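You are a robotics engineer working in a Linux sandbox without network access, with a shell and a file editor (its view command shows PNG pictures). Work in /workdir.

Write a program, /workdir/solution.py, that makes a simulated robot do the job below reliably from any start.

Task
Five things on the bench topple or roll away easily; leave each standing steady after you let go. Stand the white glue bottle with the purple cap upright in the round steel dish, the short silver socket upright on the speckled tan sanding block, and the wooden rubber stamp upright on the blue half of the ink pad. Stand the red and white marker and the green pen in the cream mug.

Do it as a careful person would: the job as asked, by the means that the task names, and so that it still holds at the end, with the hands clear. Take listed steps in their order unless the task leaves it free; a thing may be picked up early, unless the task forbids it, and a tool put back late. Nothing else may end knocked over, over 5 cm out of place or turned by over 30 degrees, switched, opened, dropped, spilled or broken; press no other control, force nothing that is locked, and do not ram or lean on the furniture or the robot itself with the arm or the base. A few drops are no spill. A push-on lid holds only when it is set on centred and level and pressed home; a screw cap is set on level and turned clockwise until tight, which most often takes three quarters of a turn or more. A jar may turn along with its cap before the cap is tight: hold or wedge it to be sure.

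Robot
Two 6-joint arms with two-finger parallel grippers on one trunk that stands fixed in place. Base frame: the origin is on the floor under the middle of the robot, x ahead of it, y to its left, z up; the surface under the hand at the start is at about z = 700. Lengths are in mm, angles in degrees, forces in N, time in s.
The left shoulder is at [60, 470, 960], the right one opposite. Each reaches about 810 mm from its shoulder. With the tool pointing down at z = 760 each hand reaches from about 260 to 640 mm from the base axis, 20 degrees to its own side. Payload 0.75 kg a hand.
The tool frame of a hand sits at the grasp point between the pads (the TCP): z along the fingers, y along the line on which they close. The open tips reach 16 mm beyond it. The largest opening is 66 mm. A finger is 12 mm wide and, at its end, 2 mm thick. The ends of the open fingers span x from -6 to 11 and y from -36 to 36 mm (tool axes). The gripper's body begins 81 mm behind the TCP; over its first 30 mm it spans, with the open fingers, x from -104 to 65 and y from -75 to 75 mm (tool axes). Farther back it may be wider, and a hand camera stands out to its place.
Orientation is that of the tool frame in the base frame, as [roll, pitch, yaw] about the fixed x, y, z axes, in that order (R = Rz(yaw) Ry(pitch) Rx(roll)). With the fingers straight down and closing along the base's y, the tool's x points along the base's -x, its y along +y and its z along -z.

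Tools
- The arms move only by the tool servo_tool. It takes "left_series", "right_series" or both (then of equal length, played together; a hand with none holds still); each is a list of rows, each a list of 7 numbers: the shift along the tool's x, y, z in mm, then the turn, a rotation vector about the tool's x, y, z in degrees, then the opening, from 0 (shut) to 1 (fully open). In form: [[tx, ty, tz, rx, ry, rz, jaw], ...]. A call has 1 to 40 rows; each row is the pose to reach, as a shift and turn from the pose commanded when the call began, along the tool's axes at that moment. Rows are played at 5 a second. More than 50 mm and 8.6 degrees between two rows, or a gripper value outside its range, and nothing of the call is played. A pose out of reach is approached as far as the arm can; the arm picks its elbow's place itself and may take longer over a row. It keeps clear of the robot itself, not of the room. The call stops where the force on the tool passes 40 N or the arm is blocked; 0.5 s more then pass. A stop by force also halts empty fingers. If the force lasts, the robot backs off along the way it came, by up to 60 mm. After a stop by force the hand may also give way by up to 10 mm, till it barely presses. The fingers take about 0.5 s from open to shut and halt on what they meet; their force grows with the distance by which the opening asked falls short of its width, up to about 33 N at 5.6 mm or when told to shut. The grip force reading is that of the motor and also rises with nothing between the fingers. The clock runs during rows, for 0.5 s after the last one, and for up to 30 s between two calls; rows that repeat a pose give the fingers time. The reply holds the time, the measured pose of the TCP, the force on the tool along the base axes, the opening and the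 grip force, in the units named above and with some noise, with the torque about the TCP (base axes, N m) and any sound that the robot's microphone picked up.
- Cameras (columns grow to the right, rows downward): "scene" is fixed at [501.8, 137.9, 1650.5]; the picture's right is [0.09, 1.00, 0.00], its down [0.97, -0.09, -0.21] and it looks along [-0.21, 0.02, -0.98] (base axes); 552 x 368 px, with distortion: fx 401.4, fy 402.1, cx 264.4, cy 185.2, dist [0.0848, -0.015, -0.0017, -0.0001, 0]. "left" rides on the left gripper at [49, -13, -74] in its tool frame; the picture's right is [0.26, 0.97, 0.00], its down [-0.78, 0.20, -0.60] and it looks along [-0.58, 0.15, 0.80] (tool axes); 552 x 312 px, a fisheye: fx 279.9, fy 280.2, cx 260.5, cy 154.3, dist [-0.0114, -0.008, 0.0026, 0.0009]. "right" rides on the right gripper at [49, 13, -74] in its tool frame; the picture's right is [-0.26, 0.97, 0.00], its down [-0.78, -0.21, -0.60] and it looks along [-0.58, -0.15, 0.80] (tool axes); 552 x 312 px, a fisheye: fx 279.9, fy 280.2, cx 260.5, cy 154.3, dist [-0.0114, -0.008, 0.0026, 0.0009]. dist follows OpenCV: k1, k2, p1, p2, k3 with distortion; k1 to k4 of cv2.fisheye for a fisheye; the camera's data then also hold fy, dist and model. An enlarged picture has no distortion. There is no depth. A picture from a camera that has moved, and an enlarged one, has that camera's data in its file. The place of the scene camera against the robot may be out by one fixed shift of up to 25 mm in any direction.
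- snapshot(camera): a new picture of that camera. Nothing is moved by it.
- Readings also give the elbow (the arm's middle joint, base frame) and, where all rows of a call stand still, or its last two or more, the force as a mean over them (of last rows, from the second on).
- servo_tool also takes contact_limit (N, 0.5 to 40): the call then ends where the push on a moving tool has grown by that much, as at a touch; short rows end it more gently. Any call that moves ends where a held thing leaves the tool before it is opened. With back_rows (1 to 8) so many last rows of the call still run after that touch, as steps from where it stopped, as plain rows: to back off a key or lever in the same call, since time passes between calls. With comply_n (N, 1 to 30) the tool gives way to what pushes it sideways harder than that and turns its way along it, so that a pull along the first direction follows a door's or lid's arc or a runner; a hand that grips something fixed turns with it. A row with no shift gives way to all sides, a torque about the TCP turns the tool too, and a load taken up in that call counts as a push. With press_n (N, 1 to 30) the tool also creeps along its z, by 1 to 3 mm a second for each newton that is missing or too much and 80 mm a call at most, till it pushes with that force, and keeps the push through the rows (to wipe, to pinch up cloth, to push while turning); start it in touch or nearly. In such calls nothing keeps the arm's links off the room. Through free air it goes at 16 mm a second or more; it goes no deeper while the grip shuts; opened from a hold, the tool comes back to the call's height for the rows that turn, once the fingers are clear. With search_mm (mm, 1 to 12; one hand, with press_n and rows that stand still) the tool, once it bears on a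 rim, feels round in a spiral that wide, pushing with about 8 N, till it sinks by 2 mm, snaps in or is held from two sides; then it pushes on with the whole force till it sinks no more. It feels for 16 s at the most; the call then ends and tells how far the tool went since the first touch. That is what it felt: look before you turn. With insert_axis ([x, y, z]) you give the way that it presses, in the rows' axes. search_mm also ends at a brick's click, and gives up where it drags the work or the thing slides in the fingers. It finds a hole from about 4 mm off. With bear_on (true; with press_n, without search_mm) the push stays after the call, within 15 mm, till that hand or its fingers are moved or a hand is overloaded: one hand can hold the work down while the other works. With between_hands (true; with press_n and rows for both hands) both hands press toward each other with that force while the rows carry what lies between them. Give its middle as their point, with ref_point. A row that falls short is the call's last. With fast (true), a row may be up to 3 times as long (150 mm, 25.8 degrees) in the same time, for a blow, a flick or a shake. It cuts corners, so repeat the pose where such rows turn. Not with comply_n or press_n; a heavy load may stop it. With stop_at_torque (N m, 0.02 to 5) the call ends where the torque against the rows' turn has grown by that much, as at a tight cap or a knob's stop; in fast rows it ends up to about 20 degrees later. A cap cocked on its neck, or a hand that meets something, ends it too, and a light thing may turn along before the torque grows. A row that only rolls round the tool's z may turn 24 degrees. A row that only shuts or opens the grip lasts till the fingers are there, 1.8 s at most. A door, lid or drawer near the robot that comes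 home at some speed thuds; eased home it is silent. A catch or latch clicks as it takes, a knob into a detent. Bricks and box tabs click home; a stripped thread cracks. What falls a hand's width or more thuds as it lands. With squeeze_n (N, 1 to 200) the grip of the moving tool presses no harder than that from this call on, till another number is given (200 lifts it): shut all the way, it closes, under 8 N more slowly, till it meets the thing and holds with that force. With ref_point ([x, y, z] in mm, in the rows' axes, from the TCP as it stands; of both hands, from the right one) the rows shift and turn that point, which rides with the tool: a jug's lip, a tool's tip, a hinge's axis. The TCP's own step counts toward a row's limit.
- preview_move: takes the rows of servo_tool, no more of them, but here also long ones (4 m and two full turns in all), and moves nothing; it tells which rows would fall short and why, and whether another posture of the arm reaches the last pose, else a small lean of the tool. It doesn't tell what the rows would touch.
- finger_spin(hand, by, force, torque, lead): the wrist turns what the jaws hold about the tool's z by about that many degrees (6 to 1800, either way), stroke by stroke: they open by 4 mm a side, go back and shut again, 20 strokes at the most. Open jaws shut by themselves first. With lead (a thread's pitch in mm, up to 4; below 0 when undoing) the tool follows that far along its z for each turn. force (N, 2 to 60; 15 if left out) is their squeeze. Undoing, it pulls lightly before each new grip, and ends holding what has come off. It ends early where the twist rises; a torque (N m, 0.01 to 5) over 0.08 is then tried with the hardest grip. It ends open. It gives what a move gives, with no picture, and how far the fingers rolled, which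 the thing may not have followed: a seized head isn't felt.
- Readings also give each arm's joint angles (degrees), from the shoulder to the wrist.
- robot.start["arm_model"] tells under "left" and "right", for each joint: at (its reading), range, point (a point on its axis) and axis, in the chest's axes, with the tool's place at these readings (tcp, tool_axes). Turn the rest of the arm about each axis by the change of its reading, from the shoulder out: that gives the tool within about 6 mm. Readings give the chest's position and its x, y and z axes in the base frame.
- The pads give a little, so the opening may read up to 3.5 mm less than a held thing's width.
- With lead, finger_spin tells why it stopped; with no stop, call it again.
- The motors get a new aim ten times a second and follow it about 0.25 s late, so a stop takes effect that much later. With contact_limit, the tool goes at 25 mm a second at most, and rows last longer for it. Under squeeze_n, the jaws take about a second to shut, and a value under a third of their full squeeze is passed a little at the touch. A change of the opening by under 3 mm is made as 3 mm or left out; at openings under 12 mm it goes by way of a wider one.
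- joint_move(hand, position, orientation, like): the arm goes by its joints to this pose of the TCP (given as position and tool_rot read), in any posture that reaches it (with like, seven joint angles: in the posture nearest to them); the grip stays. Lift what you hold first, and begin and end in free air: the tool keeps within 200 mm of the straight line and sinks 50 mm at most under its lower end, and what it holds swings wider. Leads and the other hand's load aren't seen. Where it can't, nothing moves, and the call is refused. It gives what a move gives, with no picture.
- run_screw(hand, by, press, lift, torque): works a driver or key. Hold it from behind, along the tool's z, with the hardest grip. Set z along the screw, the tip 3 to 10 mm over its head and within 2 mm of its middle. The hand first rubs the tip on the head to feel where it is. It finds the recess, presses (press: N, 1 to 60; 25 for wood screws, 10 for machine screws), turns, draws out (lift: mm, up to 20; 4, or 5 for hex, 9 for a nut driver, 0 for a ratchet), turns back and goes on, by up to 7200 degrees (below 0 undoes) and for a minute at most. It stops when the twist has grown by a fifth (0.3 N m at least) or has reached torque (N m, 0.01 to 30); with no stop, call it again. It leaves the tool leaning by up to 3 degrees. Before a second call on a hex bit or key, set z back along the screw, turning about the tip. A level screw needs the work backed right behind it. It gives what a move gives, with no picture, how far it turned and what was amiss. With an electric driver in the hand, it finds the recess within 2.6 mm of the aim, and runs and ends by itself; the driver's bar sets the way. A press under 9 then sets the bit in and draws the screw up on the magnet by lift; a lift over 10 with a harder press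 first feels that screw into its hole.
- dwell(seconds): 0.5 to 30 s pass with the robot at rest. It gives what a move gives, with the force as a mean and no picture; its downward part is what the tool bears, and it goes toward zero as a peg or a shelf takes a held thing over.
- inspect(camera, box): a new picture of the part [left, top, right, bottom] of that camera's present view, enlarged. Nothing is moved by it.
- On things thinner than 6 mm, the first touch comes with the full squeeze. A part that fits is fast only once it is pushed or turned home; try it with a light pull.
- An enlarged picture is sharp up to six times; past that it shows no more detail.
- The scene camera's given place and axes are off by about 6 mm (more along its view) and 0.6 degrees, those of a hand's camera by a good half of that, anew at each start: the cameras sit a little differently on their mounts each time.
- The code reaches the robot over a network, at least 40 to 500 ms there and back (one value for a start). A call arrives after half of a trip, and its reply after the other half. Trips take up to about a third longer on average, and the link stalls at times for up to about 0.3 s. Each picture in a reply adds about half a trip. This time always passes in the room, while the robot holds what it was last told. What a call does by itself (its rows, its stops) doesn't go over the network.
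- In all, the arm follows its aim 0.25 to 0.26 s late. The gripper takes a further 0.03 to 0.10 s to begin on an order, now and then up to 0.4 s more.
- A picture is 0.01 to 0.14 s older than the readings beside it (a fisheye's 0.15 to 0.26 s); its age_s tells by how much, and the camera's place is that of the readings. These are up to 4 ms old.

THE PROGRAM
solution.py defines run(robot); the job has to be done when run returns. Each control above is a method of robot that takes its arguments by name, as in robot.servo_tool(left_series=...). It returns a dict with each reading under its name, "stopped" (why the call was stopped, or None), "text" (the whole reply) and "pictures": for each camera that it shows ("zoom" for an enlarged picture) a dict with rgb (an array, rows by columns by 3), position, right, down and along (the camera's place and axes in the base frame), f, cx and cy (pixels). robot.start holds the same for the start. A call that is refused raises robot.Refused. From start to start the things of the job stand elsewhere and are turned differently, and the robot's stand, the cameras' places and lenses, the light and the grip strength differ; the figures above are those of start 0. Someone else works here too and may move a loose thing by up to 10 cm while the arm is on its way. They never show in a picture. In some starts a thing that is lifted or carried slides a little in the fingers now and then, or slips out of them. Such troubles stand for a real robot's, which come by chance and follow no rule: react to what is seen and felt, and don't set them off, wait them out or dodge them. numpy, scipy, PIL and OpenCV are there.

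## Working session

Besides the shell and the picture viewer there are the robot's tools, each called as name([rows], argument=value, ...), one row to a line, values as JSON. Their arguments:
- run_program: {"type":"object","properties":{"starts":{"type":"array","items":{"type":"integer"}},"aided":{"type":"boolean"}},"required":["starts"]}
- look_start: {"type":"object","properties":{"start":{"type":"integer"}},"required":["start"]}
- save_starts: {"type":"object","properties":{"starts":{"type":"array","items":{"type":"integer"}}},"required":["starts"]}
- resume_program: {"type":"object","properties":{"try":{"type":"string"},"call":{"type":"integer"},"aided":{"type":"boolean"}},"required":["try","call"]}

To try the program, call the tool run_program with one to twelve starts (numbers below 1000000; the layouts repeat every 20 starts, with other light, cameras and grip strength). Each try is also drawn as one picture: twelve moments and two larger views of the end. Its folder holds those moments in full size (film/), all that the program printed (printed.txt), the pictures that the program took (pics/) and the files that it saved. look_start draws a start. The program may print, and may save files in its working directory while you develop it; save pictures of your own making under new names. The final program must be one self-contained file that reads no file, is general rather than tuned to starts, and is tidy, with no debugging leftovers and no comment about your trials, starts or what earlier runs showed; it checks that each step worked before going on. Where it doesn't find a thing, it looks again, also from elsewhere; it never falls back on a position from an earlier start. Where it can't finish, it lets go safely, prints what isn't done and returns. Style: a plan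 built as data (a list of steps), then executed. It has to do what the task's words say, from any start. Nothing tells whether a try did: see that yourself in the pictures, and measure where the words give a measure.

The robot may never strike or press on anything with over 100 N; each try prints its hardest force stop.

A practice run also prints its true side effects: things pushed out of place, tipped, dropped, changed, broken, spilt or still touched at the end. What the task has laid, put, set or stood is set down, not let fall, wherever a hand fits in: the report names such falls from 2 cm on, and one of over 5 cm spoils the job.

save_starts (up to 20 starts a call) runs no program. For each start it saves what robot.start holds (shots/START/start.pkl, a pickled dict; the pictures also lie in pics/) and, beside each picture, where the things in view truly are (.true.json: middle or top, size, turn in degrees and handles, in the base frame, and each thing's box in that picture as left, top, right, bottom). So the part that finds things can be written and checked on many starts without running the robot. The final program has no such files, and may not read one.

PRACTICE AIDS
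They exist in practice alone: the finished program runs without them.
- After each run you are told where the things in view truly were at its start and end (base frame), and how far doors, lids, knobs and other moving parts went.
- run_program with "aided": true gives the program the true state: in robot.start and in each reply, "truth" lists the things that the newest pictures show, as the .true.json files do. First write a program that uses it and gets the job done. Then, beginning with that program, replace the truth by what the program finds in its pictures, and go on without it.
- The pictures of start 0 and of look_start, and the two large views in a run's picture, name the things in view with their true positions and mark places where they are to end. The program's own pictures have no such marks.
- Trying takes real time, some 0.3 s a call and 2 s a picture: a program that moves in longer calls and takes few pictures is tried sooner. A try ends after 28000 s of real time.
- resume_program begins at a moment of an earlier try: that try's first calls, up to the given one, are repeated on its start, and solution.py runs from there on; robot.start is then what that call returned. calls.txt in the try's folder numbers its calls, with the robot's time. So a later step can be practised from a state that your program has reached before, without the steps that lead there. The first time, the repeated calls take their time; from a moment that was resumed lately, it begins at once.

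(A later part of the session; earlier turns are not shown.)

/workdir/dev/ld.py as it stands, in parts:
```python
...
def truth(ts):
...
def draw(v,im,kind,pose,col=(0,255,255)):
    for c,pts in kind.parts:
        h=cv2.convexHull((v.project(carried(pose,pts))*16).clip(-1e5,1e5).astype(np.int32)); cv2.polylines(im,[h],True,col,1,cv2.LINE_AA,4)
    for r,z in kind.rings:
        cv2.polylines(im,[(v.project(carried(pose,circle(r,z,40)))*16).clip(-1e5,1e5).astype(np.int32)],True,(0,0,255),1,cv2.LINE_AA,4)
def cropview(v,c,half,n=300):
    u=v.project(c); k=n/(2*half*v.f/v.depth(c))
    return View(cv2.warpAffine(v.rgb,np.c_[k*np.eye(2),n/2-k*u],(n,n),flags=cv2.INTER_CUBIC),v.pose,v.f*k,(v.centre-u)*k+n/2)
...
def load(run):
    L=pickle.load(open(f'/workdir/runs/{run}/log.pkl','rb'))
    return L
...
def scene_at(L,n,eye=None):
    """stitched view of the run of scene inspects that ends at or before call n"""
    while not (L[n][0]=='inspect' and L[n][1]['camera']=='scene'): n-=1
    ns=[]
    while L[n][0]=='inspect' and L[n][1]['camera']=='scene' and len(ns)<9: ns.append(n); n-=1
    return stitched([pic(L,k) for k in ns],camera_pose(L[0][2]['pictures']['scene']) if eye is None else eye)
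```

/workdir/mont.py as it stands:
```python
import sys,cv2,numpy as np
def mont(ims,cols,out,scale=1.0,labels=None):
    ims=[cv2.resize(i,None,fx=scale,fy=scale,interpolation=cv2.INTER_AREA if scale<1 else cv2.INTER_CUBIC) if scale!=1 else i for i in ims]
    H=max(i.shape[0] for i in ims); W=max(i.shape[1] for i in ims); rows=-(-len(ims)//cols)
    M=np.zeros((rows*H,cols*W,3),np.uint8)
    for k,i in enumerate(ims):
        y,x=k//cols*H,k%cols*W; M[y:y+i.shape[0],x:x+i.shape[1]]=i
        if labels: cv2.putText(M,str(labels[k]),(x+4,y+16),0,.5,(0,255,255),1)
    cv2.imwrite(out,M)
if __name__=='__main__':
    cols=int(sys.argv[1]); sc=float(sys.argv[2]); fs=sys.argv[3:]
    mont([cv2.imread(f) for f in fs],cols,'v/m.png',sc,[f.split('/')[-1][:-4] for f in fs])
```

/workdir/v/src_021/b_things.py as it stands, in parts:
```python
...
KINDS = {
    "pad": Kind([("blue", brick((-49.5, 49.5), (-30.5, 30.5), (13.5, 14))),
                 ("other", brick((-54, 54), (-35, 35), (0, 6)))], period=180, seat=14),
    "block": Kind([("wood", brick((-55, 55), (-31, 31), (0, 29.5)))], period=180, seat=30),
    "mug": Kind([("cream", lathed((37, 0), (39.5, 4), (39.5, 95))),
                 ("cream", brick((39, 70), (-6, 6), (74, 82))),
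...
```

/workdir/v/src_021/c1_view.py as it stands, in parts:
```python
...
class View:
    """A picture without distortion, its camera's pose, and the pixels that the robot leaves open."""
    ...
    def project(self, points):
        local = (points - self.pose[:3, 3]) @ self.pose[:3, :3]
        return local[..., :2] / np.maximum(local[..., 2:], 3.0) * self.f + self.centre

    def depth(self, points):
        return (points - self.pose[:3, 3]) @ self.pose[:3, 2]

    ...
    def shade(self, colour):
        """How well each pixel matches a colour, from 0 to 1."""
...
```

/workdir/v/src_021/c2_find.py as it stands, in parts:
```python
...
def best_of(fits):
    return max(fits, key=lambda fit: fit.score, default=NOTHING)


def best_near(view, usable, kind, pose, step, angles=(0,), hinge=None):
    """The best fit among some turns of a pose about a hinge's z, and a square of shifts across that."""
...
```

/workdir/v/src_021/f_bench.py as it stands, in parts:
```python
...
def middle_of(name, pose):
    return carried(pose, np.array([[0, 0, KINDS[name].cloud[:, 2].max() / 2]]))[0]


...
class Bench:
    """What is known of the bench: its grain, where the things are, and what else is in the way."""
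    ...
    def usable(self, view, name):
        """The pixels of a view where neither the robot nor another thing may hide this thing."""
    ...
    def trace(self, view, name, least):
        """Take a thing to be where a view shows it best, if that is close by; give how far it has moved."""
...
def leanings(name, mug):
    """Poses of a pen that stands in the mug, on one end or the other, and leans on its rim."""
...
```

View /workdir/runs/022_start74/film.png

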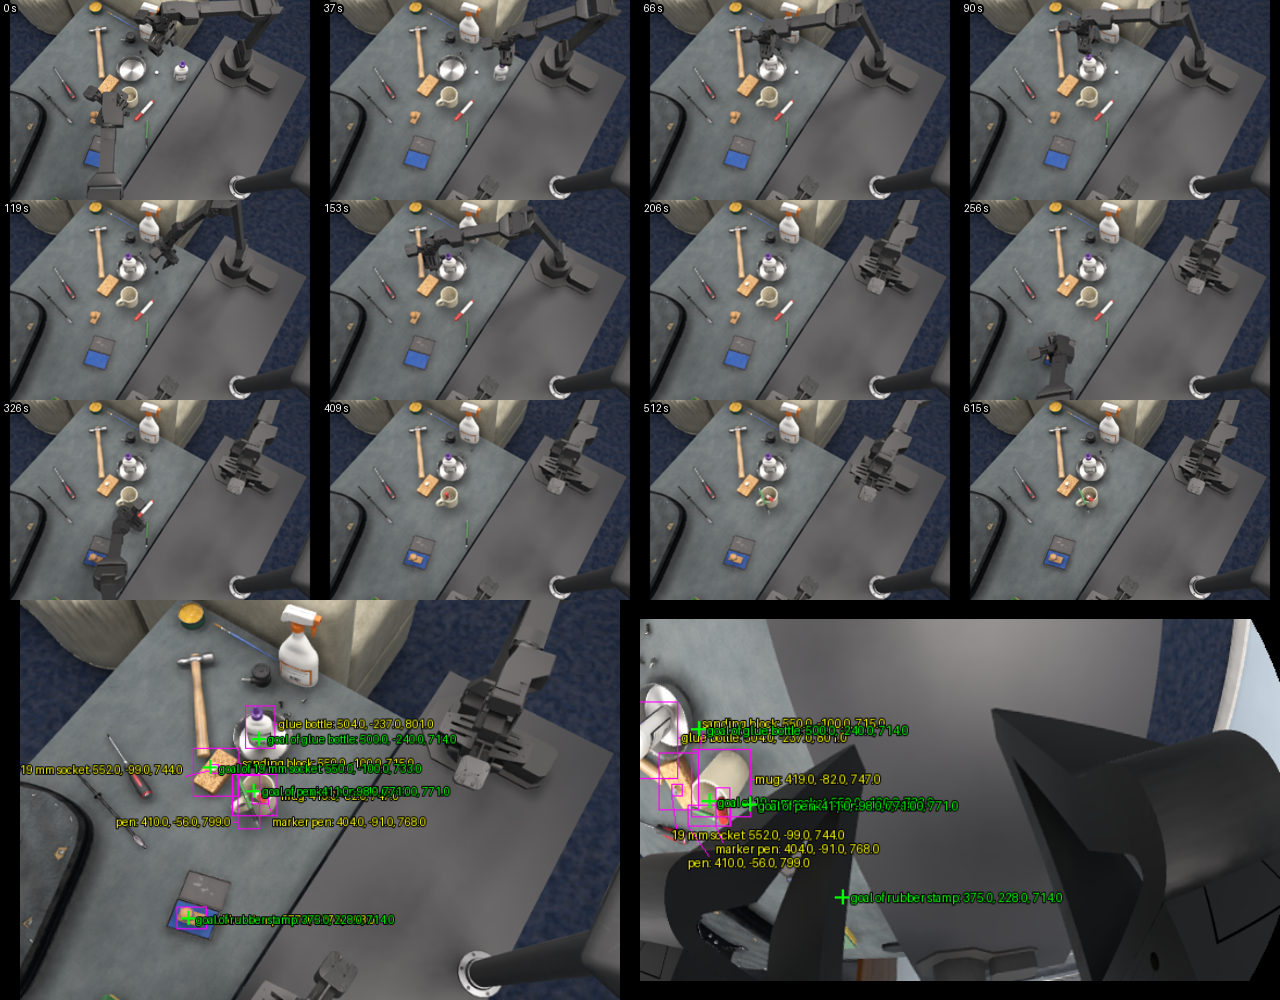

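```bash
cd /workdir; cat t62.py; python3 t62.py 022_start74 231 237 241 244; cat src/g_plan.py
```

```text
exec(open('dev/ld.py').read())
run=sys.argv[1]; L=load(run); ims=[]; prev=None
for n in map(int,sys.argv[2:]):
    s=L[n][2]['state']; v=view_of(pic(L,n),s['pose']@s['lens']); im=v.rgb[:,:,::-1].copy(); k=KINDS[s['held']]
    if prev is not None: draw(v,im,k,s['pose']@prev,(255,0,255))
    draw(v,im,k,s['pose']@s['hold']); prev=s['hold']
    ims.append(np.vstack([cv2.resize(im,(500,333)),cv2.resize(cv2.cvtColor((v.shade(k.parts[0][0])*255).astype(np.uint8),cv2.COLOR_GRAY2BGR),(500,333))]))
cv2.imwrite('v/m.png',np.hstack(ims))
# ---------------------------------------------------------------------------------- planning

APPROACH = 90.0     # the hand comes in, and leaves, straight along its fingers over this length
FINGER_BALLS = 12


@dataclass
class Move:
    """A way for one arm to take a thing to a new pose."""

    arm: Arm
    hold: np.ndarray    # the thing's pose in the tool frame
    opening: float      # the gap of the fingers as they come in
    goal: np.ndarray    # the pose in which the thing is let go
    cost: float
    way: np.ndarray = None      # the tool's poses, if the thing isn't carried but tipped up on the bench


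def grasps(name, pose):
    """Tool poses that take a thing as it rests now, with the gap to come in by and a cost for each."""
    kind, found = KINDS[name], []
    upright, level = pose[2, 2] > 0.9, carried(pose, kind.cloud)[:, 2].min()
    for rank, height in enumerate(kind.grips):
        grip = carried(pose, np.array([[0, 0, height]]))[0]
        if upright:
            floor = level + kind.lowest_tip
            choices = grid(range(0, 360, 15), (-20, -8, 4, 14, 24, 34, 44, 54, 64), [0])
        else:
            floor = level + (3.0 if kind.stands else 0.0)
            along = np.degrees(np.arctan2(pose[1, 2], pose[0, 2]))
            choices = grid((along, along + 180), np.arange(-30, 61, 7.5), (0, -10, 10, -20, 20))
        for yaw, tilt, roll in choices:
            opening = kind.width + (24 if upright or kind.stands else 20 if roll == 0 else 13)
            R = turn(z=yaw) @ turn(x=roll) @ turn(y=-tilt) @ DOWN
            ends = grid((-4.9, 4.9), (-opening / 2 - 2, opening / 2 + 2), [0])
            depth = min(13.0 if upright else 9.0, (grip[2] - floor + carried(R, ends)[:, 2].min()) / -R[2, 2])
            if depth > 0.3:
                cost = 0.25 * rank + (roll / 18) ** 2 + 0.5 * ramp(-depth, -5, 0)
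                cost += ((tilt - 8) / (80 if tilt > 8 else 25)) ** 2 if upright else (tilt / 70) ** 2
                found.append((shift(*grip) @ R @ shift(*(depth * UP - FINGERTIP)), opening, cost))
    return [np.array(column) for column in zip(*found)]


def goals_on(where, place):
    """Poses in which a thing may be let go on its place, and a cost for each."""
    seat = place @ shift(z=KINDS[where].seat)
    if where == "pad":
        choices = grid((0, -10, 10), [0], (0, -8, 8, 172, 180, 188))
        costs = np.abs(choices[:, 0]) / 20 + 0.3 * (choices[:, 2] % 180 > 0)
    else:
        choices = grid(*([(0, -15, 15, -30, 30), (0, -7, 7)] if where == "block" else [[0], [0]]), range(0, 360, 15))
        costs = (choices[:, 0] / 20) ** 2 + np.abs(choices[:, 1]) / 12
    return np.array([seat @ shift(x, y) @ turn(z=angle) for x, y, angle in choices]), costs


def goals_in_mug(bench, name, by_top):
    """Poses of a pen that stands in the mug, clear of its wall and the other pen, and a cost for each."""
    kind, mug = KINDS[name], bench.poses["mug"]
    length, radius = kind.cloud[:, 2].max(), kind.width / 2
    choices = grid(range(0, 360, 15), (6, 18), range(17))
    offsets = np.vstack([np.zeros(3), circle(11, 0, 4), circle(20, 0, 12)])
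    end = np.eye(4) if by_top else shift(z=length) @ turn(y=180)
    poses = np.array([shift(*mug[:3, 3] + offsets[int(k)]) @ turn(z=yaw) @ shift(z=KINDS["mug"].seat + 44)
                      @ turn(x=lean) @ shift(z=-42 / np.cos(np.radians(lean))) for yaw, lean, k in choices])
    axis = carried(poses, np.outer(np.linspace(0, 90, 10), UP))
    room = MUG_INSIDE - radius - np.linalg.norm(axis[..., :2] - mug[:2, 3], axis=-1).max(1)
    for other, pose in bench.poses.items():
        if other != name and bench.is_done(other, "mug"):
            tree = cKDTree(carried(pose, KINDS[other].cloud))
            swept = np.concatenate([axis + lift * UP for lift in range(0, 100, 12)], 1)
            room = np.minimum(room, tree.query(swept)[0].min(1) - radius)
    good = room > min(4.0, room.max() - 2)
    return poses[good] @ end, ramp(-room[good], -14, 0) * 2


def hover_height(where):
    """How far over its goal a thing is brought before it is lowered."""
    return {"dish": 60.0, "mug": 112.0}.get(where, 36.0)


def posture_cost(arm, poses):
    """A cost for reaching tool poses; infinite beyond the joints' limits."""
    q = arm.joints_for(poses)
    room = joint_room(q)
    cost = 1.5 * ramp(-room, -16, 0) ** 2 + 0.3 * (q[..., 3] / 90) ** 2 + 0.15 * (q[..., 5] / 120) ** 2
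    return np.where(room > 0, cost + ramp(-q[..., 2], -STRETCHED - 6, -STRETCHED + 16), np.inf)


def slant_cost(poses):
    """A cost for tool poses whose fingers don't point down."""
    slant = np.degrees(np.arccos(np.clip(-poses[..., 2, 2], -1, 1)))
    return np.where(slant < 76, (slant / 55) ** 2, np.inf)


def clearance(arm, obstacles, q, gap, load=None):
    """The room that hand, forearm and load (points in the tool frame) have at each of some postures."""
    centres, radii = arm.balls(q, gap)
    room = np.minimum(obstacles.query(centres, distance_upper_bound=100)[0], 100) - radii
    over_bench = centres[..., FINGER_BALLS:, 2] - radii[FINGER_BALLS:] - BENCH
    room = np.minimum(room.min(-1), over_bench.min(-1))
    if load is not None:
        points = carried(arm.true_pose(q, arm.error), load)
        near = np.minimum(obstacles.query(points, distance_upper_bound=50)[0], points[..., 2] - BENCH)
        room = np.minimum(room, near.min(-1))
    return room


def room_cost(arm, obstacles, poses, gap, lift):
    """A cost for the tight spots at tool poses, and on the ways that back off from them or lift them."""
    ways = [poses @ shift(z=-back) for back in np.linspace(0, APPROACH, 5)]
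    ways += [shift(z=share * lift) @ poses for share in (0.33, 0.67, 1)]
    q = arm.joints_for(np.array(ways))
    room = clearance(arm, obstacles, q, gap).min(0)
    return np.where((room > 3) & (joint_room(q).min(0) > -2), 3 * ramp(-room, -24, 0) ** 2, np.inf)


def release_gap(name):
    return KINDS[name].width + (22 if KINDS[name].stands else 13)


def best_goal(bench, arm, name, where, holds, costs, goals=None):
    """Among ways to hold a thing, each with its cost, the best one and its goal: (cost, index, goal)."""
    obstacles, kind = bench.obstacles(arm, [name] + [where] * (where in ("block", "pad"))), KINDS[name]
    tcp_height = np.linalg.inv(holds)[:, 2, 3]
    by_top = tcp_height > kind.cloud[:, 2].max() / 2
    best = (np.inf, None, None)
    for top in np.unique(by_top):
        chosen = np.flatnonzero((by_top == top) & np.isfinite(costs))
        if goals is not None:
            poses, extra = goals, np.zeros(len(goals))
        elif where == "mug":
            poses, extra = goals_in_mug(bench, name, top)
        else:
            poses, extra = goals_on(where, bench.poses[where])
        tools = poses @ np.linalg.inv(holds[chosen])[:, None]
        total = costs[chosen, None] + extra + posture_cost(arm, tools) + slant_cost(tools)
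        if where == "mug":
            total += 1.5 * (tools[..., 2, 0] < 0)   # so held, the hand's camera would look past the mug
        order = np.argsort(total, axis=None)[:np.isfinite(total).sum()]
        for batch in np.array_split(order[:3000], 15):
            i, j = np.unravel_index(batch, total.shape)
            if len(batch) == 0 or total[i[0], j[0]] > best[0]:
                break
            full = total[i, j] + room_cost(arm, obstacles, tools[i, j], release_gap(name), hover_height(where))
            k = full.argmin()
            best = min(best, (full[k], chosen[i[k]], poses[j[k]]), key=lambda choice: choice[0])
    return best


def best_move(bench, name, pose, where, goals=None):
    """The best way for either arm to take a thing from a pose to its place, or to one of some goals."""
    tools, openings, costs = grasps(name, pose)
    moves = []
    for arm in bench.arms:
        total = costs + posture_cost(arm, tools)
        obstacles = bench.obstacles(arm, [name])
        for opening in np.unique(openings):
            some = np.isfinite(total) & (openings == opening)
            if some.any():
                total[some] += room_cost(arm, obstacles, tools[some], opening, 60.0)
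        holds = np.linalg.inv(tools) @ pose
        cost, k, goal = best_goal(bench, arm, name, where, holds, total, goals)
        if np.isfinite(cost):
            moves.append(Move(arm, holds[k], openings[k], goal, cost))
    return min(moves, key=lambda move: move.cost, default=None)


def free_spots(bench, name, near):
    """For each of some free spots of the bench, the nearest to a point first, frames turned all ways."""
    spots = BenchMap.LOW + 30 * np.argwhere(bench.room[::30, ::30] > (45 if KINDS[name].stands else 75))
    for other, pose in bench.poses.items():
        if other != name:
            spots = spots[cKDTree(carried(pose, KINDS[other].cloud)[:, :2]).query(spots)[0] > 55]
    return [np.array([shift(*spot, BENCH) @ turn(z=angle) for angle in range(0, 360, 30)])
            for spot in sorted(spots, key=lambda spot: np.linalg.norm(spot - near))[:20]]


def rest_of(name, pose):
    """The way of resting that is most like a pose."""
    return max(KINDS[name].rests, key=lambda rest: rest[2, :3] @ pose[2, :3])


def tipping_moves(bench, name):
    """Moves that draw a lying thing clear of the others, and tip it up about the edge of its foot.
    The hand may lag behind its turn, as its top pivots between the fingers."""
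    kind, pose, parts = KINDS[name], bench.poses[name], np.linspace(0, 1, 19)
    edge, top = shift(y=-kind.lying[0][2, 3]), shift(z=kind.grips[0])
    arc = np.array([edge @ turn(x=-90 * part) @ np.linalg.inv(edge) for part in parts])
    for arm in bench.arms:
        obstacles = bench.obstacles(arm, [name])
        for pull in range(0, 100, 15):
            things = pose @ shift(z=pull) @ arc
            if obstacles.query(carried(things[-1], kind.cloud))[0].min() > 20:
                break
        for tool, opening, cost in zip(*grasps(name, pose)):
            for lag in (0, 20, 40, 60, 90) if abs(tool[2, 1]) < 0.01 else ():
                pivots = np.array([turn(x=lag * part) for part in parts])
                way = np.array([tool, *things[1:] @ top @ pivots[1:] @ np.linalg.inv(pose @ top) @ tool])
                total = cost + lag / 60 + posture_cost(arm, way).max() + slant_cost(way[-1])
                if np.isfinite(total):
                    total += room_cost(arm, obstacles, way[[0, 1, 6, 12, 18]], opening, 0.0).max()
                    yield Move(arm, np.linalg.inv(tool) @ pose, opening, things[-1], total, way)


def relays(bench, name, where):
    """Moves that bring a thing to a free spot, upright or lying as it does, from which it can go on."""
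    pose = bench.poses[name]
    for frames in free_spots(bench, name, (pose[:2, 3] + bench.poses[where][:2, 3]) / 6 + (200, 0)):
        lying = np.split(frames @ rest_of(name, pose), 6) if pose[2, 2] < 0.9 else []
        for goals in [frames] * KINDS[name].stands + lying:
            first = best_move(bench, name, pose, None, goals)
            second = first and best_move(bench, name, first.goal, where)
            if second:
                yield replace(first, cost=first.cost + second.cost + 1.5)


def plan_move(bench, name, where):
    """A move that brings a thing to its place, or else (with None for the place) nearer to that."""
    pose, direct = bench.poses[name], None
    if pose[2, 2] < 0.9 and KINDS[name].load > 0.1:     # too heavy to be held level by its top
        moves = list(tipping_moves(bench, name))
    else:
        direct = best_move(bench, name, pose, where)
        moves = [direct] if direct and direct.cost < 6 else [direct, *islice(relays(bench, name, where), 8)]
    move = min(filter(None, moves), key=lambda move: move.cost, default=None)
    if move is None or move.cost == np.inf:
        raise Setback("no arm has a clear way to do it")
    return move, where if move is direct else None


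def route(arm, obstacles, end):
    """Joint angles of a clear way from the hand's pose to another, in three legs: up, across and down."""
    load = carried(arm.hold, KINDS[arm.held].cloud[::7]) if arm.held else None
    lifts = (0, 30, 60, 100, 150, 210)

    def legs_from(pose):
        legs = [arm.joints_for(line(pose, shift(z=lift) @ pose, 10.0)) for lift in lifts]
        rooms = [clearance(arm, obstacles, leg, arm.opening) for leg in legs]
        return [(lift, leg) for lift, leg, room in zip(lifts, legs, rooms)
                if joint_room(leg).min() > -4 and room.min() > min(room[0] - 3, 12)]

    best = (np.inf, None)
    downs = legs_from(end)
    for lift, up in legs_from(arm.pose):
        for drop, down in downs:
            across = np.linspace(up[-1], down[-1], int(np.abs(up[-1] - down[-1]).max() / 2.5) + 3)
            room = clearance(arm, obstacles, across, arm.opening, load).min()
            if room > 8:
                best = min(best, (lift + drop + 25 * max(0, 30 - room), (up, across, down[::-1])),
                           key=lambda choice: choice[0])
    if best[1] is None:
        raise Setback("no clear way for the arm")
    return [leg for leg in best[1] if np.abs(leg[0] - leg[-1]).max() > 0.2]
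```

View /workdir/v/m.png

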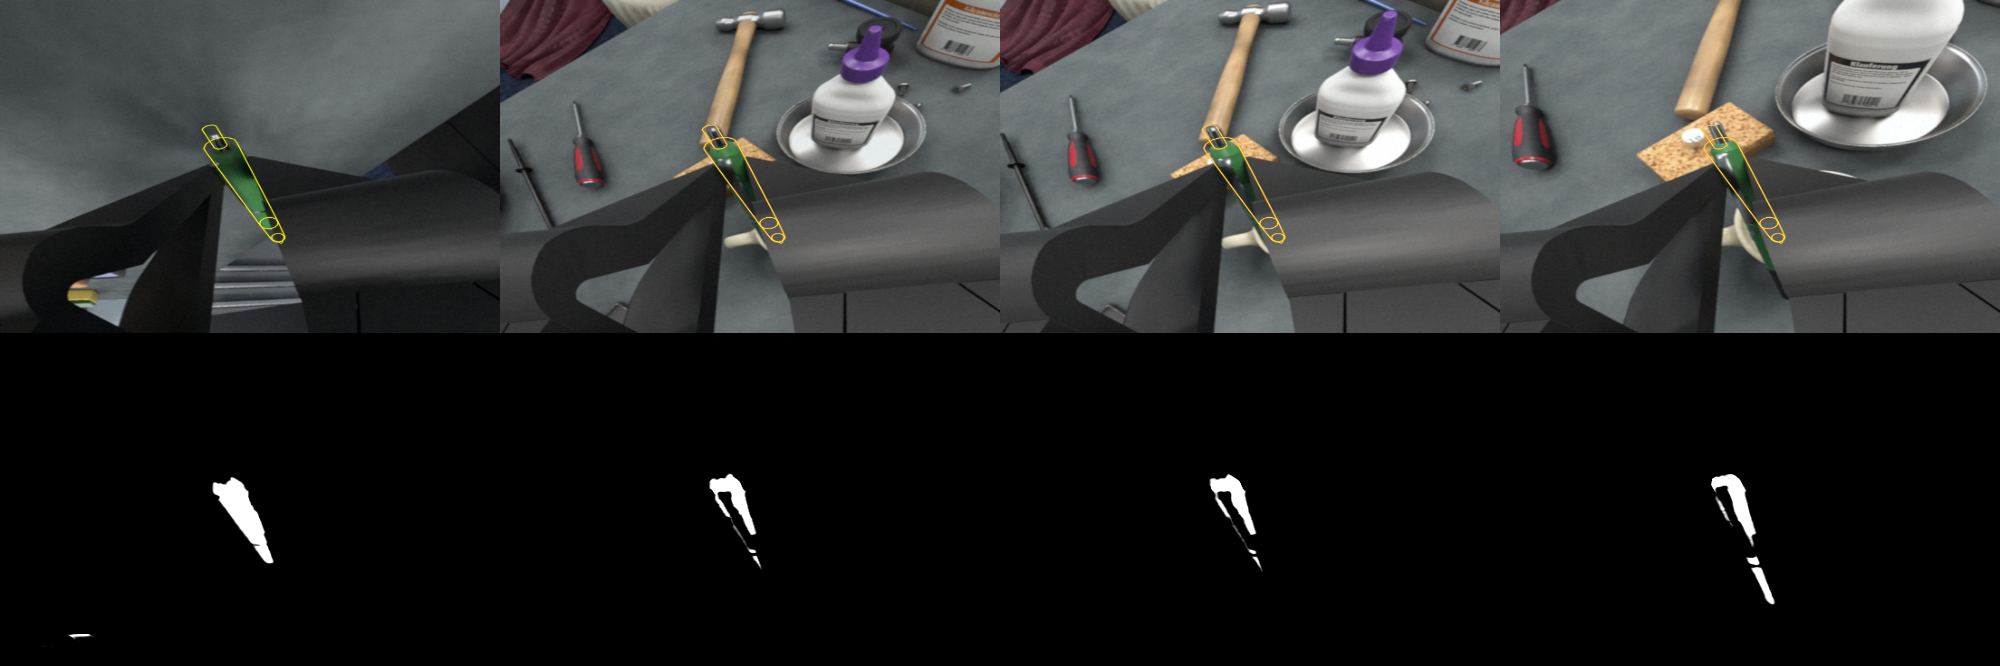

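```bash
cd /workdir; cat dev/rp.py; cat t33.py; cat src/c1_view.py
```

```text
exec(open('/workdir/dev/ld.py').read())
class Replay:
    """answers the calls from a log, in order"""
    class Refused(Exception): pass
    def __init__(s,L): s.L=L; s.n=0; s.start=L[0][2]
    def __getattr__(s,name):
        def g(**k):
            s.n+=1; c,kk,o=s.L[s.n]; assert c==name,(s.n,c,name)
            return {**o,'pictures':{cam:pic(s.L,s.n,cam) for cam in o.get('pictures',{})}}
        return g
def first_bench(run):
    R=Replay(load(run)); arms=[Arm(R,h) for h in('left','right')]
    for a in sorted(arms,key=lambda a:-abs(a.reading[1,3])): a.go_to_rest()
    B=Bench(R,arms); B.survey(); return B
exec(open('dev/ld.py').read())
ims=[]
for run in sys.argv[1:]:
    L=load(run); n=[i for i,l in enumerate(L) if l[0]=='inspect' and l[1]['camera']=='scene'][-1]
    v=scene_at(L,n,L[0][2]['eye']); st=[l[2]['state'] for l in L if 'state' in l[2] and 'mug' in l[2]['state']['poses']][-1]
    w=cropview(v,st['poses']['mug'][:3,3]+(0,0,95),85,300); im=w.rgb[:,:,::-1].copy(); cv2.putText(im,run[4:],(3,14),0,.5,(0,255,255),1); ims.append(im)
while len(ims)%4: ims.append(ims[0]*0)
cv2.imwrite('v/m.png',np.vstack([np.hstack(ims[i:i+4]) for i in range(0,len(ims),4)]))
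# ---------------------------------------------------------------------------------- pictures

# colour: hue, its tolerance, and the saturations between which it fades in, against the bench
COLOURS = {
    "purple": (57, 24, 0.15, 0.40),
    "red": (-3, 24, 0.20, 0.55),
    "green": (-133, 32, 0.12, 0.35),
    "blue": (122, 20, 0.25, 0.55),
    "wood": (-54, 24, 0.14, 0.30),
    "cream": (-64, 32, 0.04, 0.11),
}
BENCH_TINT = np.array([-0.06, 0.0])


def camera_pose(picture):
    left, _, right = np.linalg.svd(np.array([picture["right"], picture["down"], picture["along"]], float).T)
    T = shift(*picture["position"])
    T[:3, :3] = left @ right
    return T


def tint_of(rgb):
    """Log red and log blue over green."""
    level = np.log(rgb.astype(np.float32) + 10)
    return level[..., ::2] - level[..., 1:2]


def bench_tone(pixels):
    """The tint and the grey level of the bench top, which many of these pixels show."""
    tint, grey = tint_of(pixels), pixels.mean(1)
    plain = (grey > 60) & (grey < 225) & (np.abs(tint - BENCH_TINT).max(1) < 0.13)
    if plain.sum() < 200:
        return BENCH_TINT, 130.0
    return np.median(tint[plain], axis=0), np.median(grey[plain])


class View:
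    """A picture without distortion, its camera's pose, and the pixels that the robot leaves open."""

    def __init__(self, rgb, pose, f, centre):
        self.rgb, self.pose, self.f, self.centre = rgb, pose, f, np.array(centre, float)
        self.open = (blur(rgb.max(2), 1.5) > 0).astype(np.uint8)
        self.shades = {}

    def project(self, points):
        local = (points - self.pose[:3, 3]) @ self.pose[:3, :3]
        return local[..., :2] / np.maximum(local[..., 2:], 3.0) * self.f + self.centre

    def depth(self, points):
        return (points - self.pose[:3, 3]) @ self.pose[:3, 2]

    def rays(self, pixels):
        """The directions in which pixels look, each one unit deep."""
        flat = (pixels - self.centre) / self.f
        return flat @ self.pose[:3, :2].T + self.pose[:3, 2]

    def on_level(self, pixels, z):
        rays = self.rays(pixels)
        return self.pose[:3, 3] + rays * (z - self.pose[2, 3]) / np.minimum(rays[..., 2:], -0.02)

    def paint(self, mask, points, value, margin=0.0):
        """Fill the outline of a convex body, grown by a margin, in a mask of this picture."""
        depth = self.depth(points)
        if depth.max() > 3.0:
            hull = cv2.convexHull(np.clip(self.project(points[depth > 3.0]), -4000, 4000).round().astype(np.int32))
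            cv2.fillConvexPoly(mask, hull, value)
            if margin:
                cv2.polylines(mask, [hull], True, value, int(2 * margin * self.f / max(depth.mean(), 40)) + 1)

    def from_above(self, image, low, size, z):
        """An image of this view redrawn on a level, one pixel a millimetre, rows along x."""
        points = grid(low[0] + np.arange(size[0]), low[1] + np.arange(size[1]), [z]).reshape(*size, 3)
        pixels = self.project(points).astype(np.float32)
        return cv2.remap(image, pixels, None, cv2.INTER_LINEAR)

    def shade(self, colour):
        """How well each pixel matches a colour, from 0 to 1."""
        if not self.shades:
            soft = blur(self.rgb.astype(np.float32), 0.8)
            bench_tint, bench_grey = bench_tone(self.rgb[self.open > 0][::7])
            red, blue = np.moveaxis(tint_of(soft) - bench_tint, 2, 0)
            glare = ramp(soft.max(2), 205, 255)
            hue, saturation = np.degrees(np.arctan2(blue, red)), np.hypot(red, blue) * (1 + glare)
            for name, (middle, tolerance, faint, full) in COLOURS.items():
                off = np.abs((hue - middle + 180) % 360 - 180)
                self.shades[name] = ramp(-off, -tolerance - 10, -tolerance + 6) * ramp(saturation, faint, full)
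            self.shades["blue"] *= ramp(soft[..., 2] / bench_grey, 0.6, 0.9)
            self.shades["cream"] *= ramp(-saturation, -0.50, -0.36) * ramp(soft[..., 0] / bench_grey, 0.3, 0.5)
            reach = 5 + 10 * self.f / (self.pose[2, 3] - BENCH)
            violet = ramp(-np.abs(hue), -65, -50) * ramp(saturation, 0.12, 0.18)    # varnish that mirrors the ink
            for name, sheen in ("cream", glare), ("wood", np.maximum(glare, violet)):
                nearby = cv2.dilate(blur(self.shades[name], 2.0), np.ones((int(reach), int(reach))))
                self.shades[name] = np.maximum(self.shades[name], np.minimum(sheen, nearby))
            self.shades["dark"] = ramp(-soft[..., 1] / bench_grey, -0.95, -0.55)
            self.shades["white"] = (ramp(soft.min(2), 1.1 * bench_grey, min(1.5 * bench_grey, 240))
                                    * np.maximum(ramp(-saturation, -0.25, -0.12), ramp(soft.min(2), 215, 240)))
        return self.shades[colour].astype(np.float32, copy=False)


def view_of(picture, pose):
    return View(picture["rgb"], pose, picture["f"], (picture["cx"], picture["cy"]))


def stitched(pictures, pose):
    """One view out of enlarged pictures that one camera took from one place."""
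    f = np.median([picture["f"] for picture in pictures])
    corners = np.vstack([(np.array([(0, 0), p["rgb"].shape[1::-1]]) - (p["cx"], p["cy"])) * f / p["f"]
                         for p in pictures])
    centre, size = -corners.min(0), np.ptp(corners, axis=0).astype(int)
    total = np.zeros((size[1], size[0], 4), np.float32)
    for p in pictures:
        scale = f / p["f"]
        warp = np.c_[scale * np.eye(2), centre - scale * np.array([p["cx"], p["cy"]])]
        weight = np.outer(*(np.minimum(np.hanning(n + 2)[1:-1], 0.2) for n in p["rgb"].shape[:2]))[..., None]
        tile = np.dstack([p["rgb"] * weight, weight]).astype(np.float32)
        total += cv2.warpAffine(tile, warp, tuple(size))
    rgb = total[..., :3] / np.maximum(total[..., 3:], 1e-12)
    return View(rgb.round().clip(0, 255).astype(np.uint8), pose, f, centre)


class BenchMap:
    """The grain of the bench top, by which a hand's camera tells where it is."""

    LOW, SIZE = np.array([120, -750]), np.array([800, 1500])

    def __init__(self):
        self.total = np.zeros(self.SIZE, np.float32)
        self.weight = np.zeros(self.SIZE, np.float32)

    @staticmethod
    def grain(view, bare, low, size):
        """The fine mottle of the bare bench from above, at an even contrast, and where it is seen."""
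        sigma = 0.4 * view.f / (view.pose[2, 3] - BENCH + 40)
        level = np.log(view.from_above(blur(view.rgb.astype(np.float32), sigma), low, size, BENCH) + 6)
        grey = level.mean(2)
        soft = blur(grey, 1.2)
        slope = np.hypot(cv2.Sobel(soft, -1, 1, 0), cv2.Sobel(soft, -1, 0, 1)) / 8
        seen = ((view.from_above(bare, low, size, BENCH) > 0) & (slope < 0.022) & (soft > np.log(50))
                & (soft < np.log(240)) & (np.abs(blur(level - grey[..., None], 1.5)).max(2) < 0.16))
        seen = cv2.erode(seen.astype(np.float32), np.ones((5, 5)))

        def mean(image, sigma):
            return blur(image * seen, sigma) / (blur(seen, sigma) + 1e-4)

        mottle = mean(grey, 1.0) - mean(grey, 4.0)
        mottle -= mean(mottle, 4.0)
        return np.clip(mottle / (np.sqrt(mean(mottle ** 2, 8.0)) + 0.0005), -2.5, 2.5) * seen, seen

    def add(self, view, bare):
        """Take in a view of the scene camera; give the mask of the bare bench in it."""
        mottle, seen = self.grain(view, bare, self.LOW, self.SIZE)
        self.total += mottle
        self.weight += seen
        return seen.astype(np.uint8)

    def matches(self, view, bare, reach, size):
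        """Patches of the bench: where the view puts them, where the map has them, and how alike they are."""
        pixels = np.argwhere(bare[::12, ::12])[:, ::-1] * 12.0
        pixels = pixels[view.rays(pixels)[:, 2] < -0.28 * np.linalg.norm(view.rays(pixels), axis=1)]
        if len(pixels) < 30:
            return np.zeros((0, 5))
        ground = view.on_level(pixels, BENCH)[:, :2]
        low, high = (np.clip(np.percentile(ground, share, axis=0) + pad, self.LOW, self.LOW + self.SIZE).astype(int)
                     for share, pad in ((2, -10), (98, 10)))
        if (high - low).min() <= size:
            return np.zeros((0, 5))
        mottle, seen = self.grain(view, bare, low, high - low)
        stride = int(max(size / 3, np.sqrt(seen.sum() / 90)))
        found = []
        for i in range(0, len(seen) - size, stride):
            for j in range(0, seen.shape[1] - size, stride):
                patch = np.s_[i:i + size, j:j + size]
                corner = low + (i, j) - self.LOW
                first, last = np.maximum(corner - reach, 0), corner + size + reach
                window = np.s_[first[0]:last[0], first[1]:last[1]]
                weight = self.weight[window]
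                if seen[patch].mean() < 0.45 or weight.max() == 0:
                    continue
                shared = cv2.matchTemplate(np.minimum(weight, 1), seen[patch], cv2.TM_CCORR).clip(0.3 * size ** 2)
                alike = cv2.matchTemplate(self.total[window] / np.maximum(weight, 1), mottle[patch], cv2.TM_CCORR)
                place, height = peak(alike / np.sqrt(shared))
                if place is not None:
                    middle = np.argwhere(seen[patch]).mean(0)
                    quality = height / np.sqrt(shared[tuple(place.round().astype(int))])
                    found.append([*(low + (i, j) + middle), *(self.LOW + first + place + middle), quality])
        found = np.reshape(found, (-1, 5))
        return found[found[:, 4] > 0.22]

    def register(self, view, bare, reach):
        """Move a view to where its grain matches the map; give that twist's covariance, or None."""
        guess, step = view.pose, np.zeros(6)
        for reach, size, tolerance in ((reach, 52, 5.0), (10, 40, 2.0), (5, 32, 1.0)):
            found = self.matches(view, bare, reach, size)
            if len(found) < 6:
                break
            pixels = view.project(np.c_[found[:, :2], np.full(len(found), BENCH)])
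            _, agree = cv2.estimateAffine2D(found[:, :2].copy(), found[:, 2:4].copy(),
                                            ransacReprojThreshold=1.5 * tolerance + 0.04 * reach)
            agree = agree[:, 0] > 0

            def misses(step):
                view.pose = nudged(guess, step)
                return view.on_level(pixels, BENCH)[:, :2] - found[:, 2:4]

            def residuals(step):
                weighted = misses(step)[agree] * found[agree, 4:] / (0.25 * tolerance)
                return np.r_[weighted.ravel(), step[:3] / 20, step[3:] / 4]

            for _ in range(3):
                fit = least_squares(residuals, step, loss="soft_l1")
                step = fit.x
                agree = np.linalg.norm(misses(step), axis=1) < 1.3 * tolerance
            if agree.sum() < 6:
                break
        else:
            if agree.mean() > 0.4:
                return 4 * np.linalg.inv(fit.jac.T @ fit.jac + 1e-4 * np.eye(6))
        view.pose = guess
        return None


def peak(surface):
    """The place of a surface's highest point, between its samples, and its height; None at an edge."""
    i, j = np.unravel_index(surface.argmax(), surface.shape)
    if not (0 < i < len(surface) - 1 and 0 < j < surface.shape[1] - 1):
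        return None, surface[i, j]
    before, after = surface[[i - 1, i], [j, j - 1]], surface[[i + 1, i], [j, j + 1]]
    return (i, j) + 0.5 * (after - before) / (2 * surface[i, j] - before - after + 1e-9), surface[i, j]
```

```bash
cd /workdir; cat > t67.py <<'E'
# dataset: survey view after the marker / after the pen went into the mug -> v/mugs.pkl
exec(open('dev/ld.py').read())
import re
out=[]
for f in sorted(sum((glob.glob(f'runs/{p}/trace.txt') for p in sys.argv[1:]),[])):
    run=f.split('/')[1]; txt=open(f).read().splitlines(); L=load(run)
    if 'eye' not in L[0][2]: continue
    last=None; seen=set()
    for l in txt:
        m=re.match(r'\[(\d+)\] plan_move (\w+)->mug',l)
        if m: last=m[2]
        m=re.match(r'\[(\d+)\] survey (.*)',l)
        if m and last:
            n=int(m[1]); P={a:np.array(b.split(),float) for a,b in re.findall(r'(\w+)\[([^\]]*)\]',m[2])}
            if 'mug' not in P or last not in P: last=None; continue
            v=scene_at(L,n,L[0][2]['eye']); sts=[x[2]['state'] for x in L[:n+25] if 'state' in x[2] and 'mug' in x[2]['state']['poses']]
            mug=min((s['poses']['mug'] for s in sts),key=lambda T:np.linalg.norm(middle_of('mug',T)-P['mug']))
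            T={}
            for k in range(n-7,n+1): T.update(truth(L[k][2].get('truth',[])))
            v.shade('red'); u=v.project(mug[:3,3]+(0,0,95)).astype(int); h=int(150*v.f/v.depth(mug[:3,3])); lo=np.maximum(u-h,0); s=np.s_[lo[1]:u[1]+h,lo[0]:u[0]+h]
            w=View(v.rgb[s].copy(),v.pose,v.f,v.centre-lo); w.shades={k:x[s].astype(np.float32) for k,x in v.shades.items()}
            out.append(dict(run=run,n=n,last=last,view=(w.rgb,w.pose,w.f,w.centre,w.shades),mug=mug,P=P,T=T)); last=None
    print(run,len(out),end='; ',flush=True)
pickle.dump(out,open('v/mugs.pkl','wb'))
E
time python3 t67.py '011*' '020*' '021*' '022*'
```

```text
011_start20 2; 011_start35 4; 011_start36 7; 011_start37 9; 011_start38 11; 011_start39 13; 011_start41 15; 011_start42 17; 011_start43 18; 011_start44 21; 020_start45 23; 020_start46 26; 020_start47 30; 020_start48 32; 020_start49 35; 020_start50 37; 020_start51 39; 020_start52 41; 020_start53 43; 020_start54 45; 021_start55 47; 021_start56 50; 021_start57 54; 021_start58 56; 021_start59 58; 021_start60 61; 021_start61 64; 021_start62 66; 021_start63 68; 021_start64 71; 022_start65 73; 022_start66 75; 022_start67 77; 022_start68 79; 022_start69 82; 022_start70 84; 022_start71 86; 022_start72 88; 022_start73 90; 022_start74 92; 
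real	0m53.898s
user	0m54.631s
sys	0m2.894s
```

```bash
cd /workdir; cat > dev/mg.py <<'E'
exec(open('/workdir/dev/ld.py').read())
D=pickle.load(open('/workdir/v/mugs.pkl','rb'))
def mk(d):
    rgb,pose,f,c,sh=d['view']; v=View(rgb,pose,f,c); v.shades=dict(sh)
    B=Bench.__new__(Bench); B.poses={'mug':d['mug']}; B.first_view=None; B.first_poses={}
    return v,B
def tile(v,d,items,label,n=200,half=75):
    w=cropview(v,d['mug'][:3,3]+(0,0,95),half,n); im=w.rgb[:,:,::-1].copy()
    for name,pose,col in items: draw(w,im,KINDS[name],pose,col)
    cv2.putText(im,label,(2,12),0,.4,(0,255,255),1); return im
def sheet(ims,k=8):
    while len(ims)%k: ims.append(ims[0]*0)
    cv2.imwrite('/workdir/v/m.png',np.vstack([np.hstack(ims[i:i+k]) for i in range(0,len(ims),k)]))
E
cat > t68.py <<'E'
exec(open('dev/mg.py').read())
ims=[]
for d in D:
    if d['last']!='marker' or np.linalg.norm((d['P']['marker']-d['P']['mug'])[:2])>36: continue
    v,B=mk(d); u=B.usable(v,'marker')
    fit=best_of(best_near(v,u,KINDS['marker'],p,1.2) for p in leanings('marker',d['mug']))
    err=''
    if 'marker' in d['T'] and 'mug' in d['T']:
        err=(middle_of('marker',fit.pose)-middle_of('mug',d['mug']))[:2]-(d['T']['marker'][0]-d['T']['mug'][0])[:2]; err='%.0f'%np.linalg.norm(err)
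    ims.append(tile(v,d,[('marker',fit.pose,(255,255,0))],'%s %.2f %+.1f e%s'%(d['run'][-2:],1.7*fit.score,fit.pose[2,2],err)))
sheet(ims)
E
time python3 t68.py
```

```text
real	0m44.104s
user	0m35.245s
sys	0m9.057s
```

View /workdir/v/m.png

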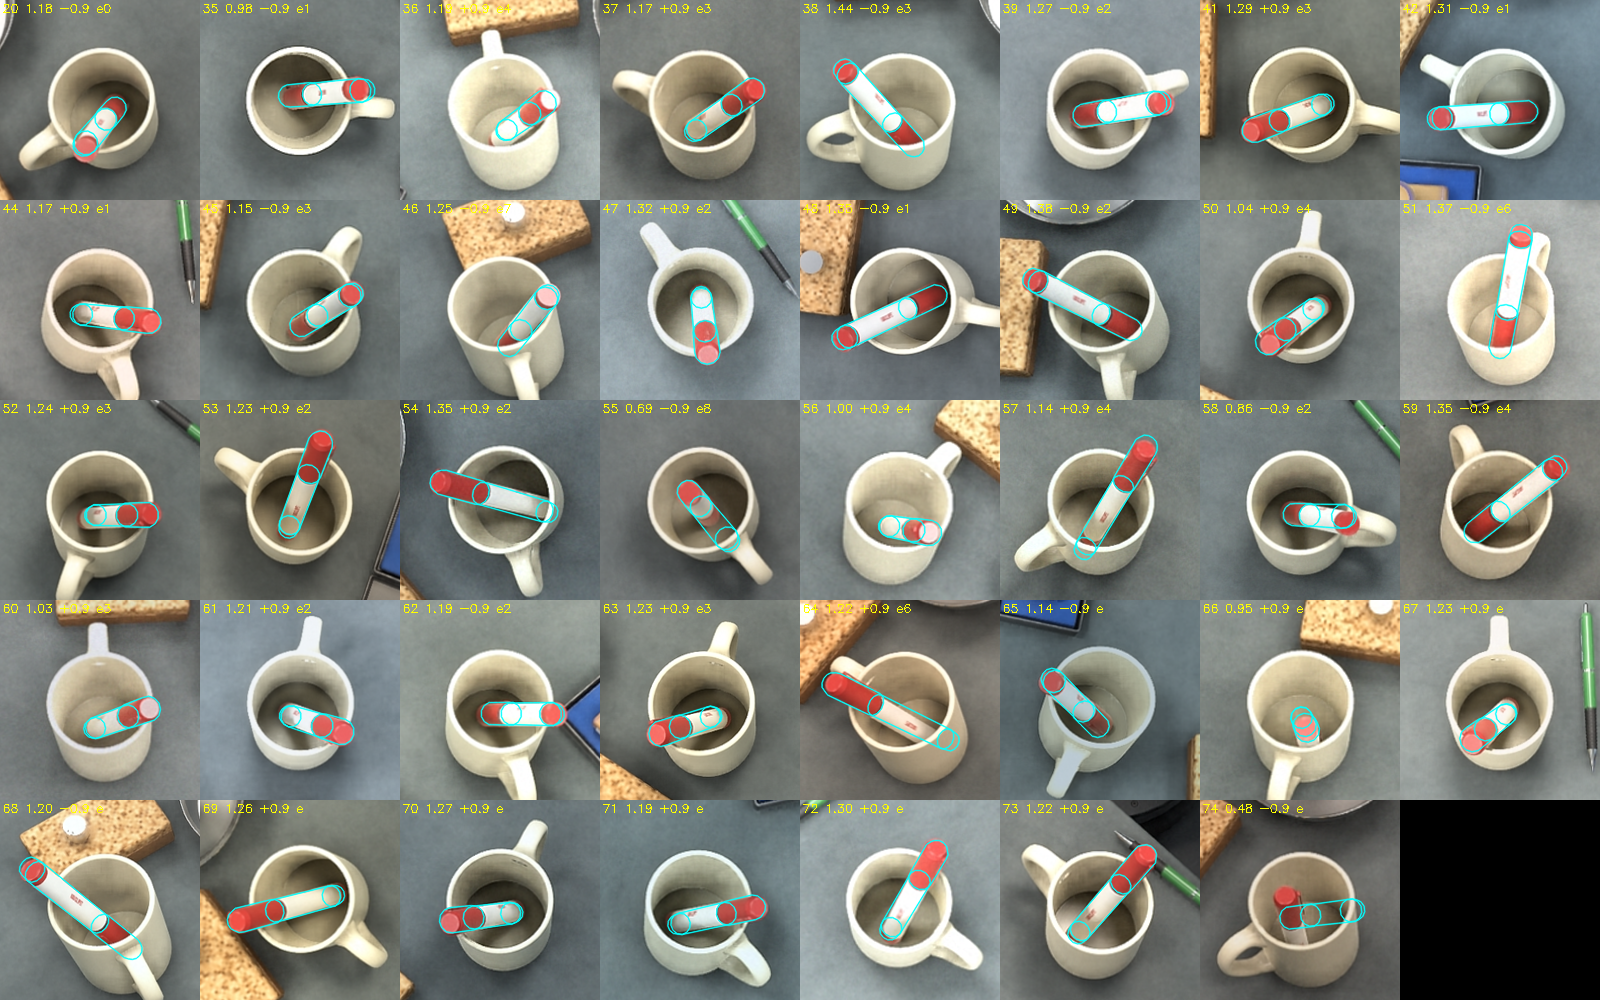

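```bash
cd /workdir; cat > t69.py <<'E'
exec(open('dev/mg.py').read())
ims=[]
for d in D:
    if d['last']!='pen' or np.linalg.norm((d['P']['pen']-d['P']['mug'])[:2])>(80 if d['run'][-2:]=='74' else 36): continue
    v,B=mk(d); u=B.usable(v,'marker')
    fm=best_of(best_near(v,u,KINDS['marker'],p,1.2) for p in leanings('marker',d['mug'])); B.poses['marker']=fm.pose; u=B.usable(v,'pen')
    fit=best_of(best_near(v,u,KINDS['pen'],p,1.2) for p in leanings('pen',d['mug']))
    ims.append(tile(v,d,[('pen',fit.pose,(255,0,255))],'%s %.2f %+.1f m%.2f'%(d['run'][-2:],1.7*fit.score,fit.pose[2,2],1.7*fm.score),half=85))
sheet(ims)
E
time python3 t69.py
```

```text
real	1m32.448s
user	1m13.707s
sys	0m18.931s
```

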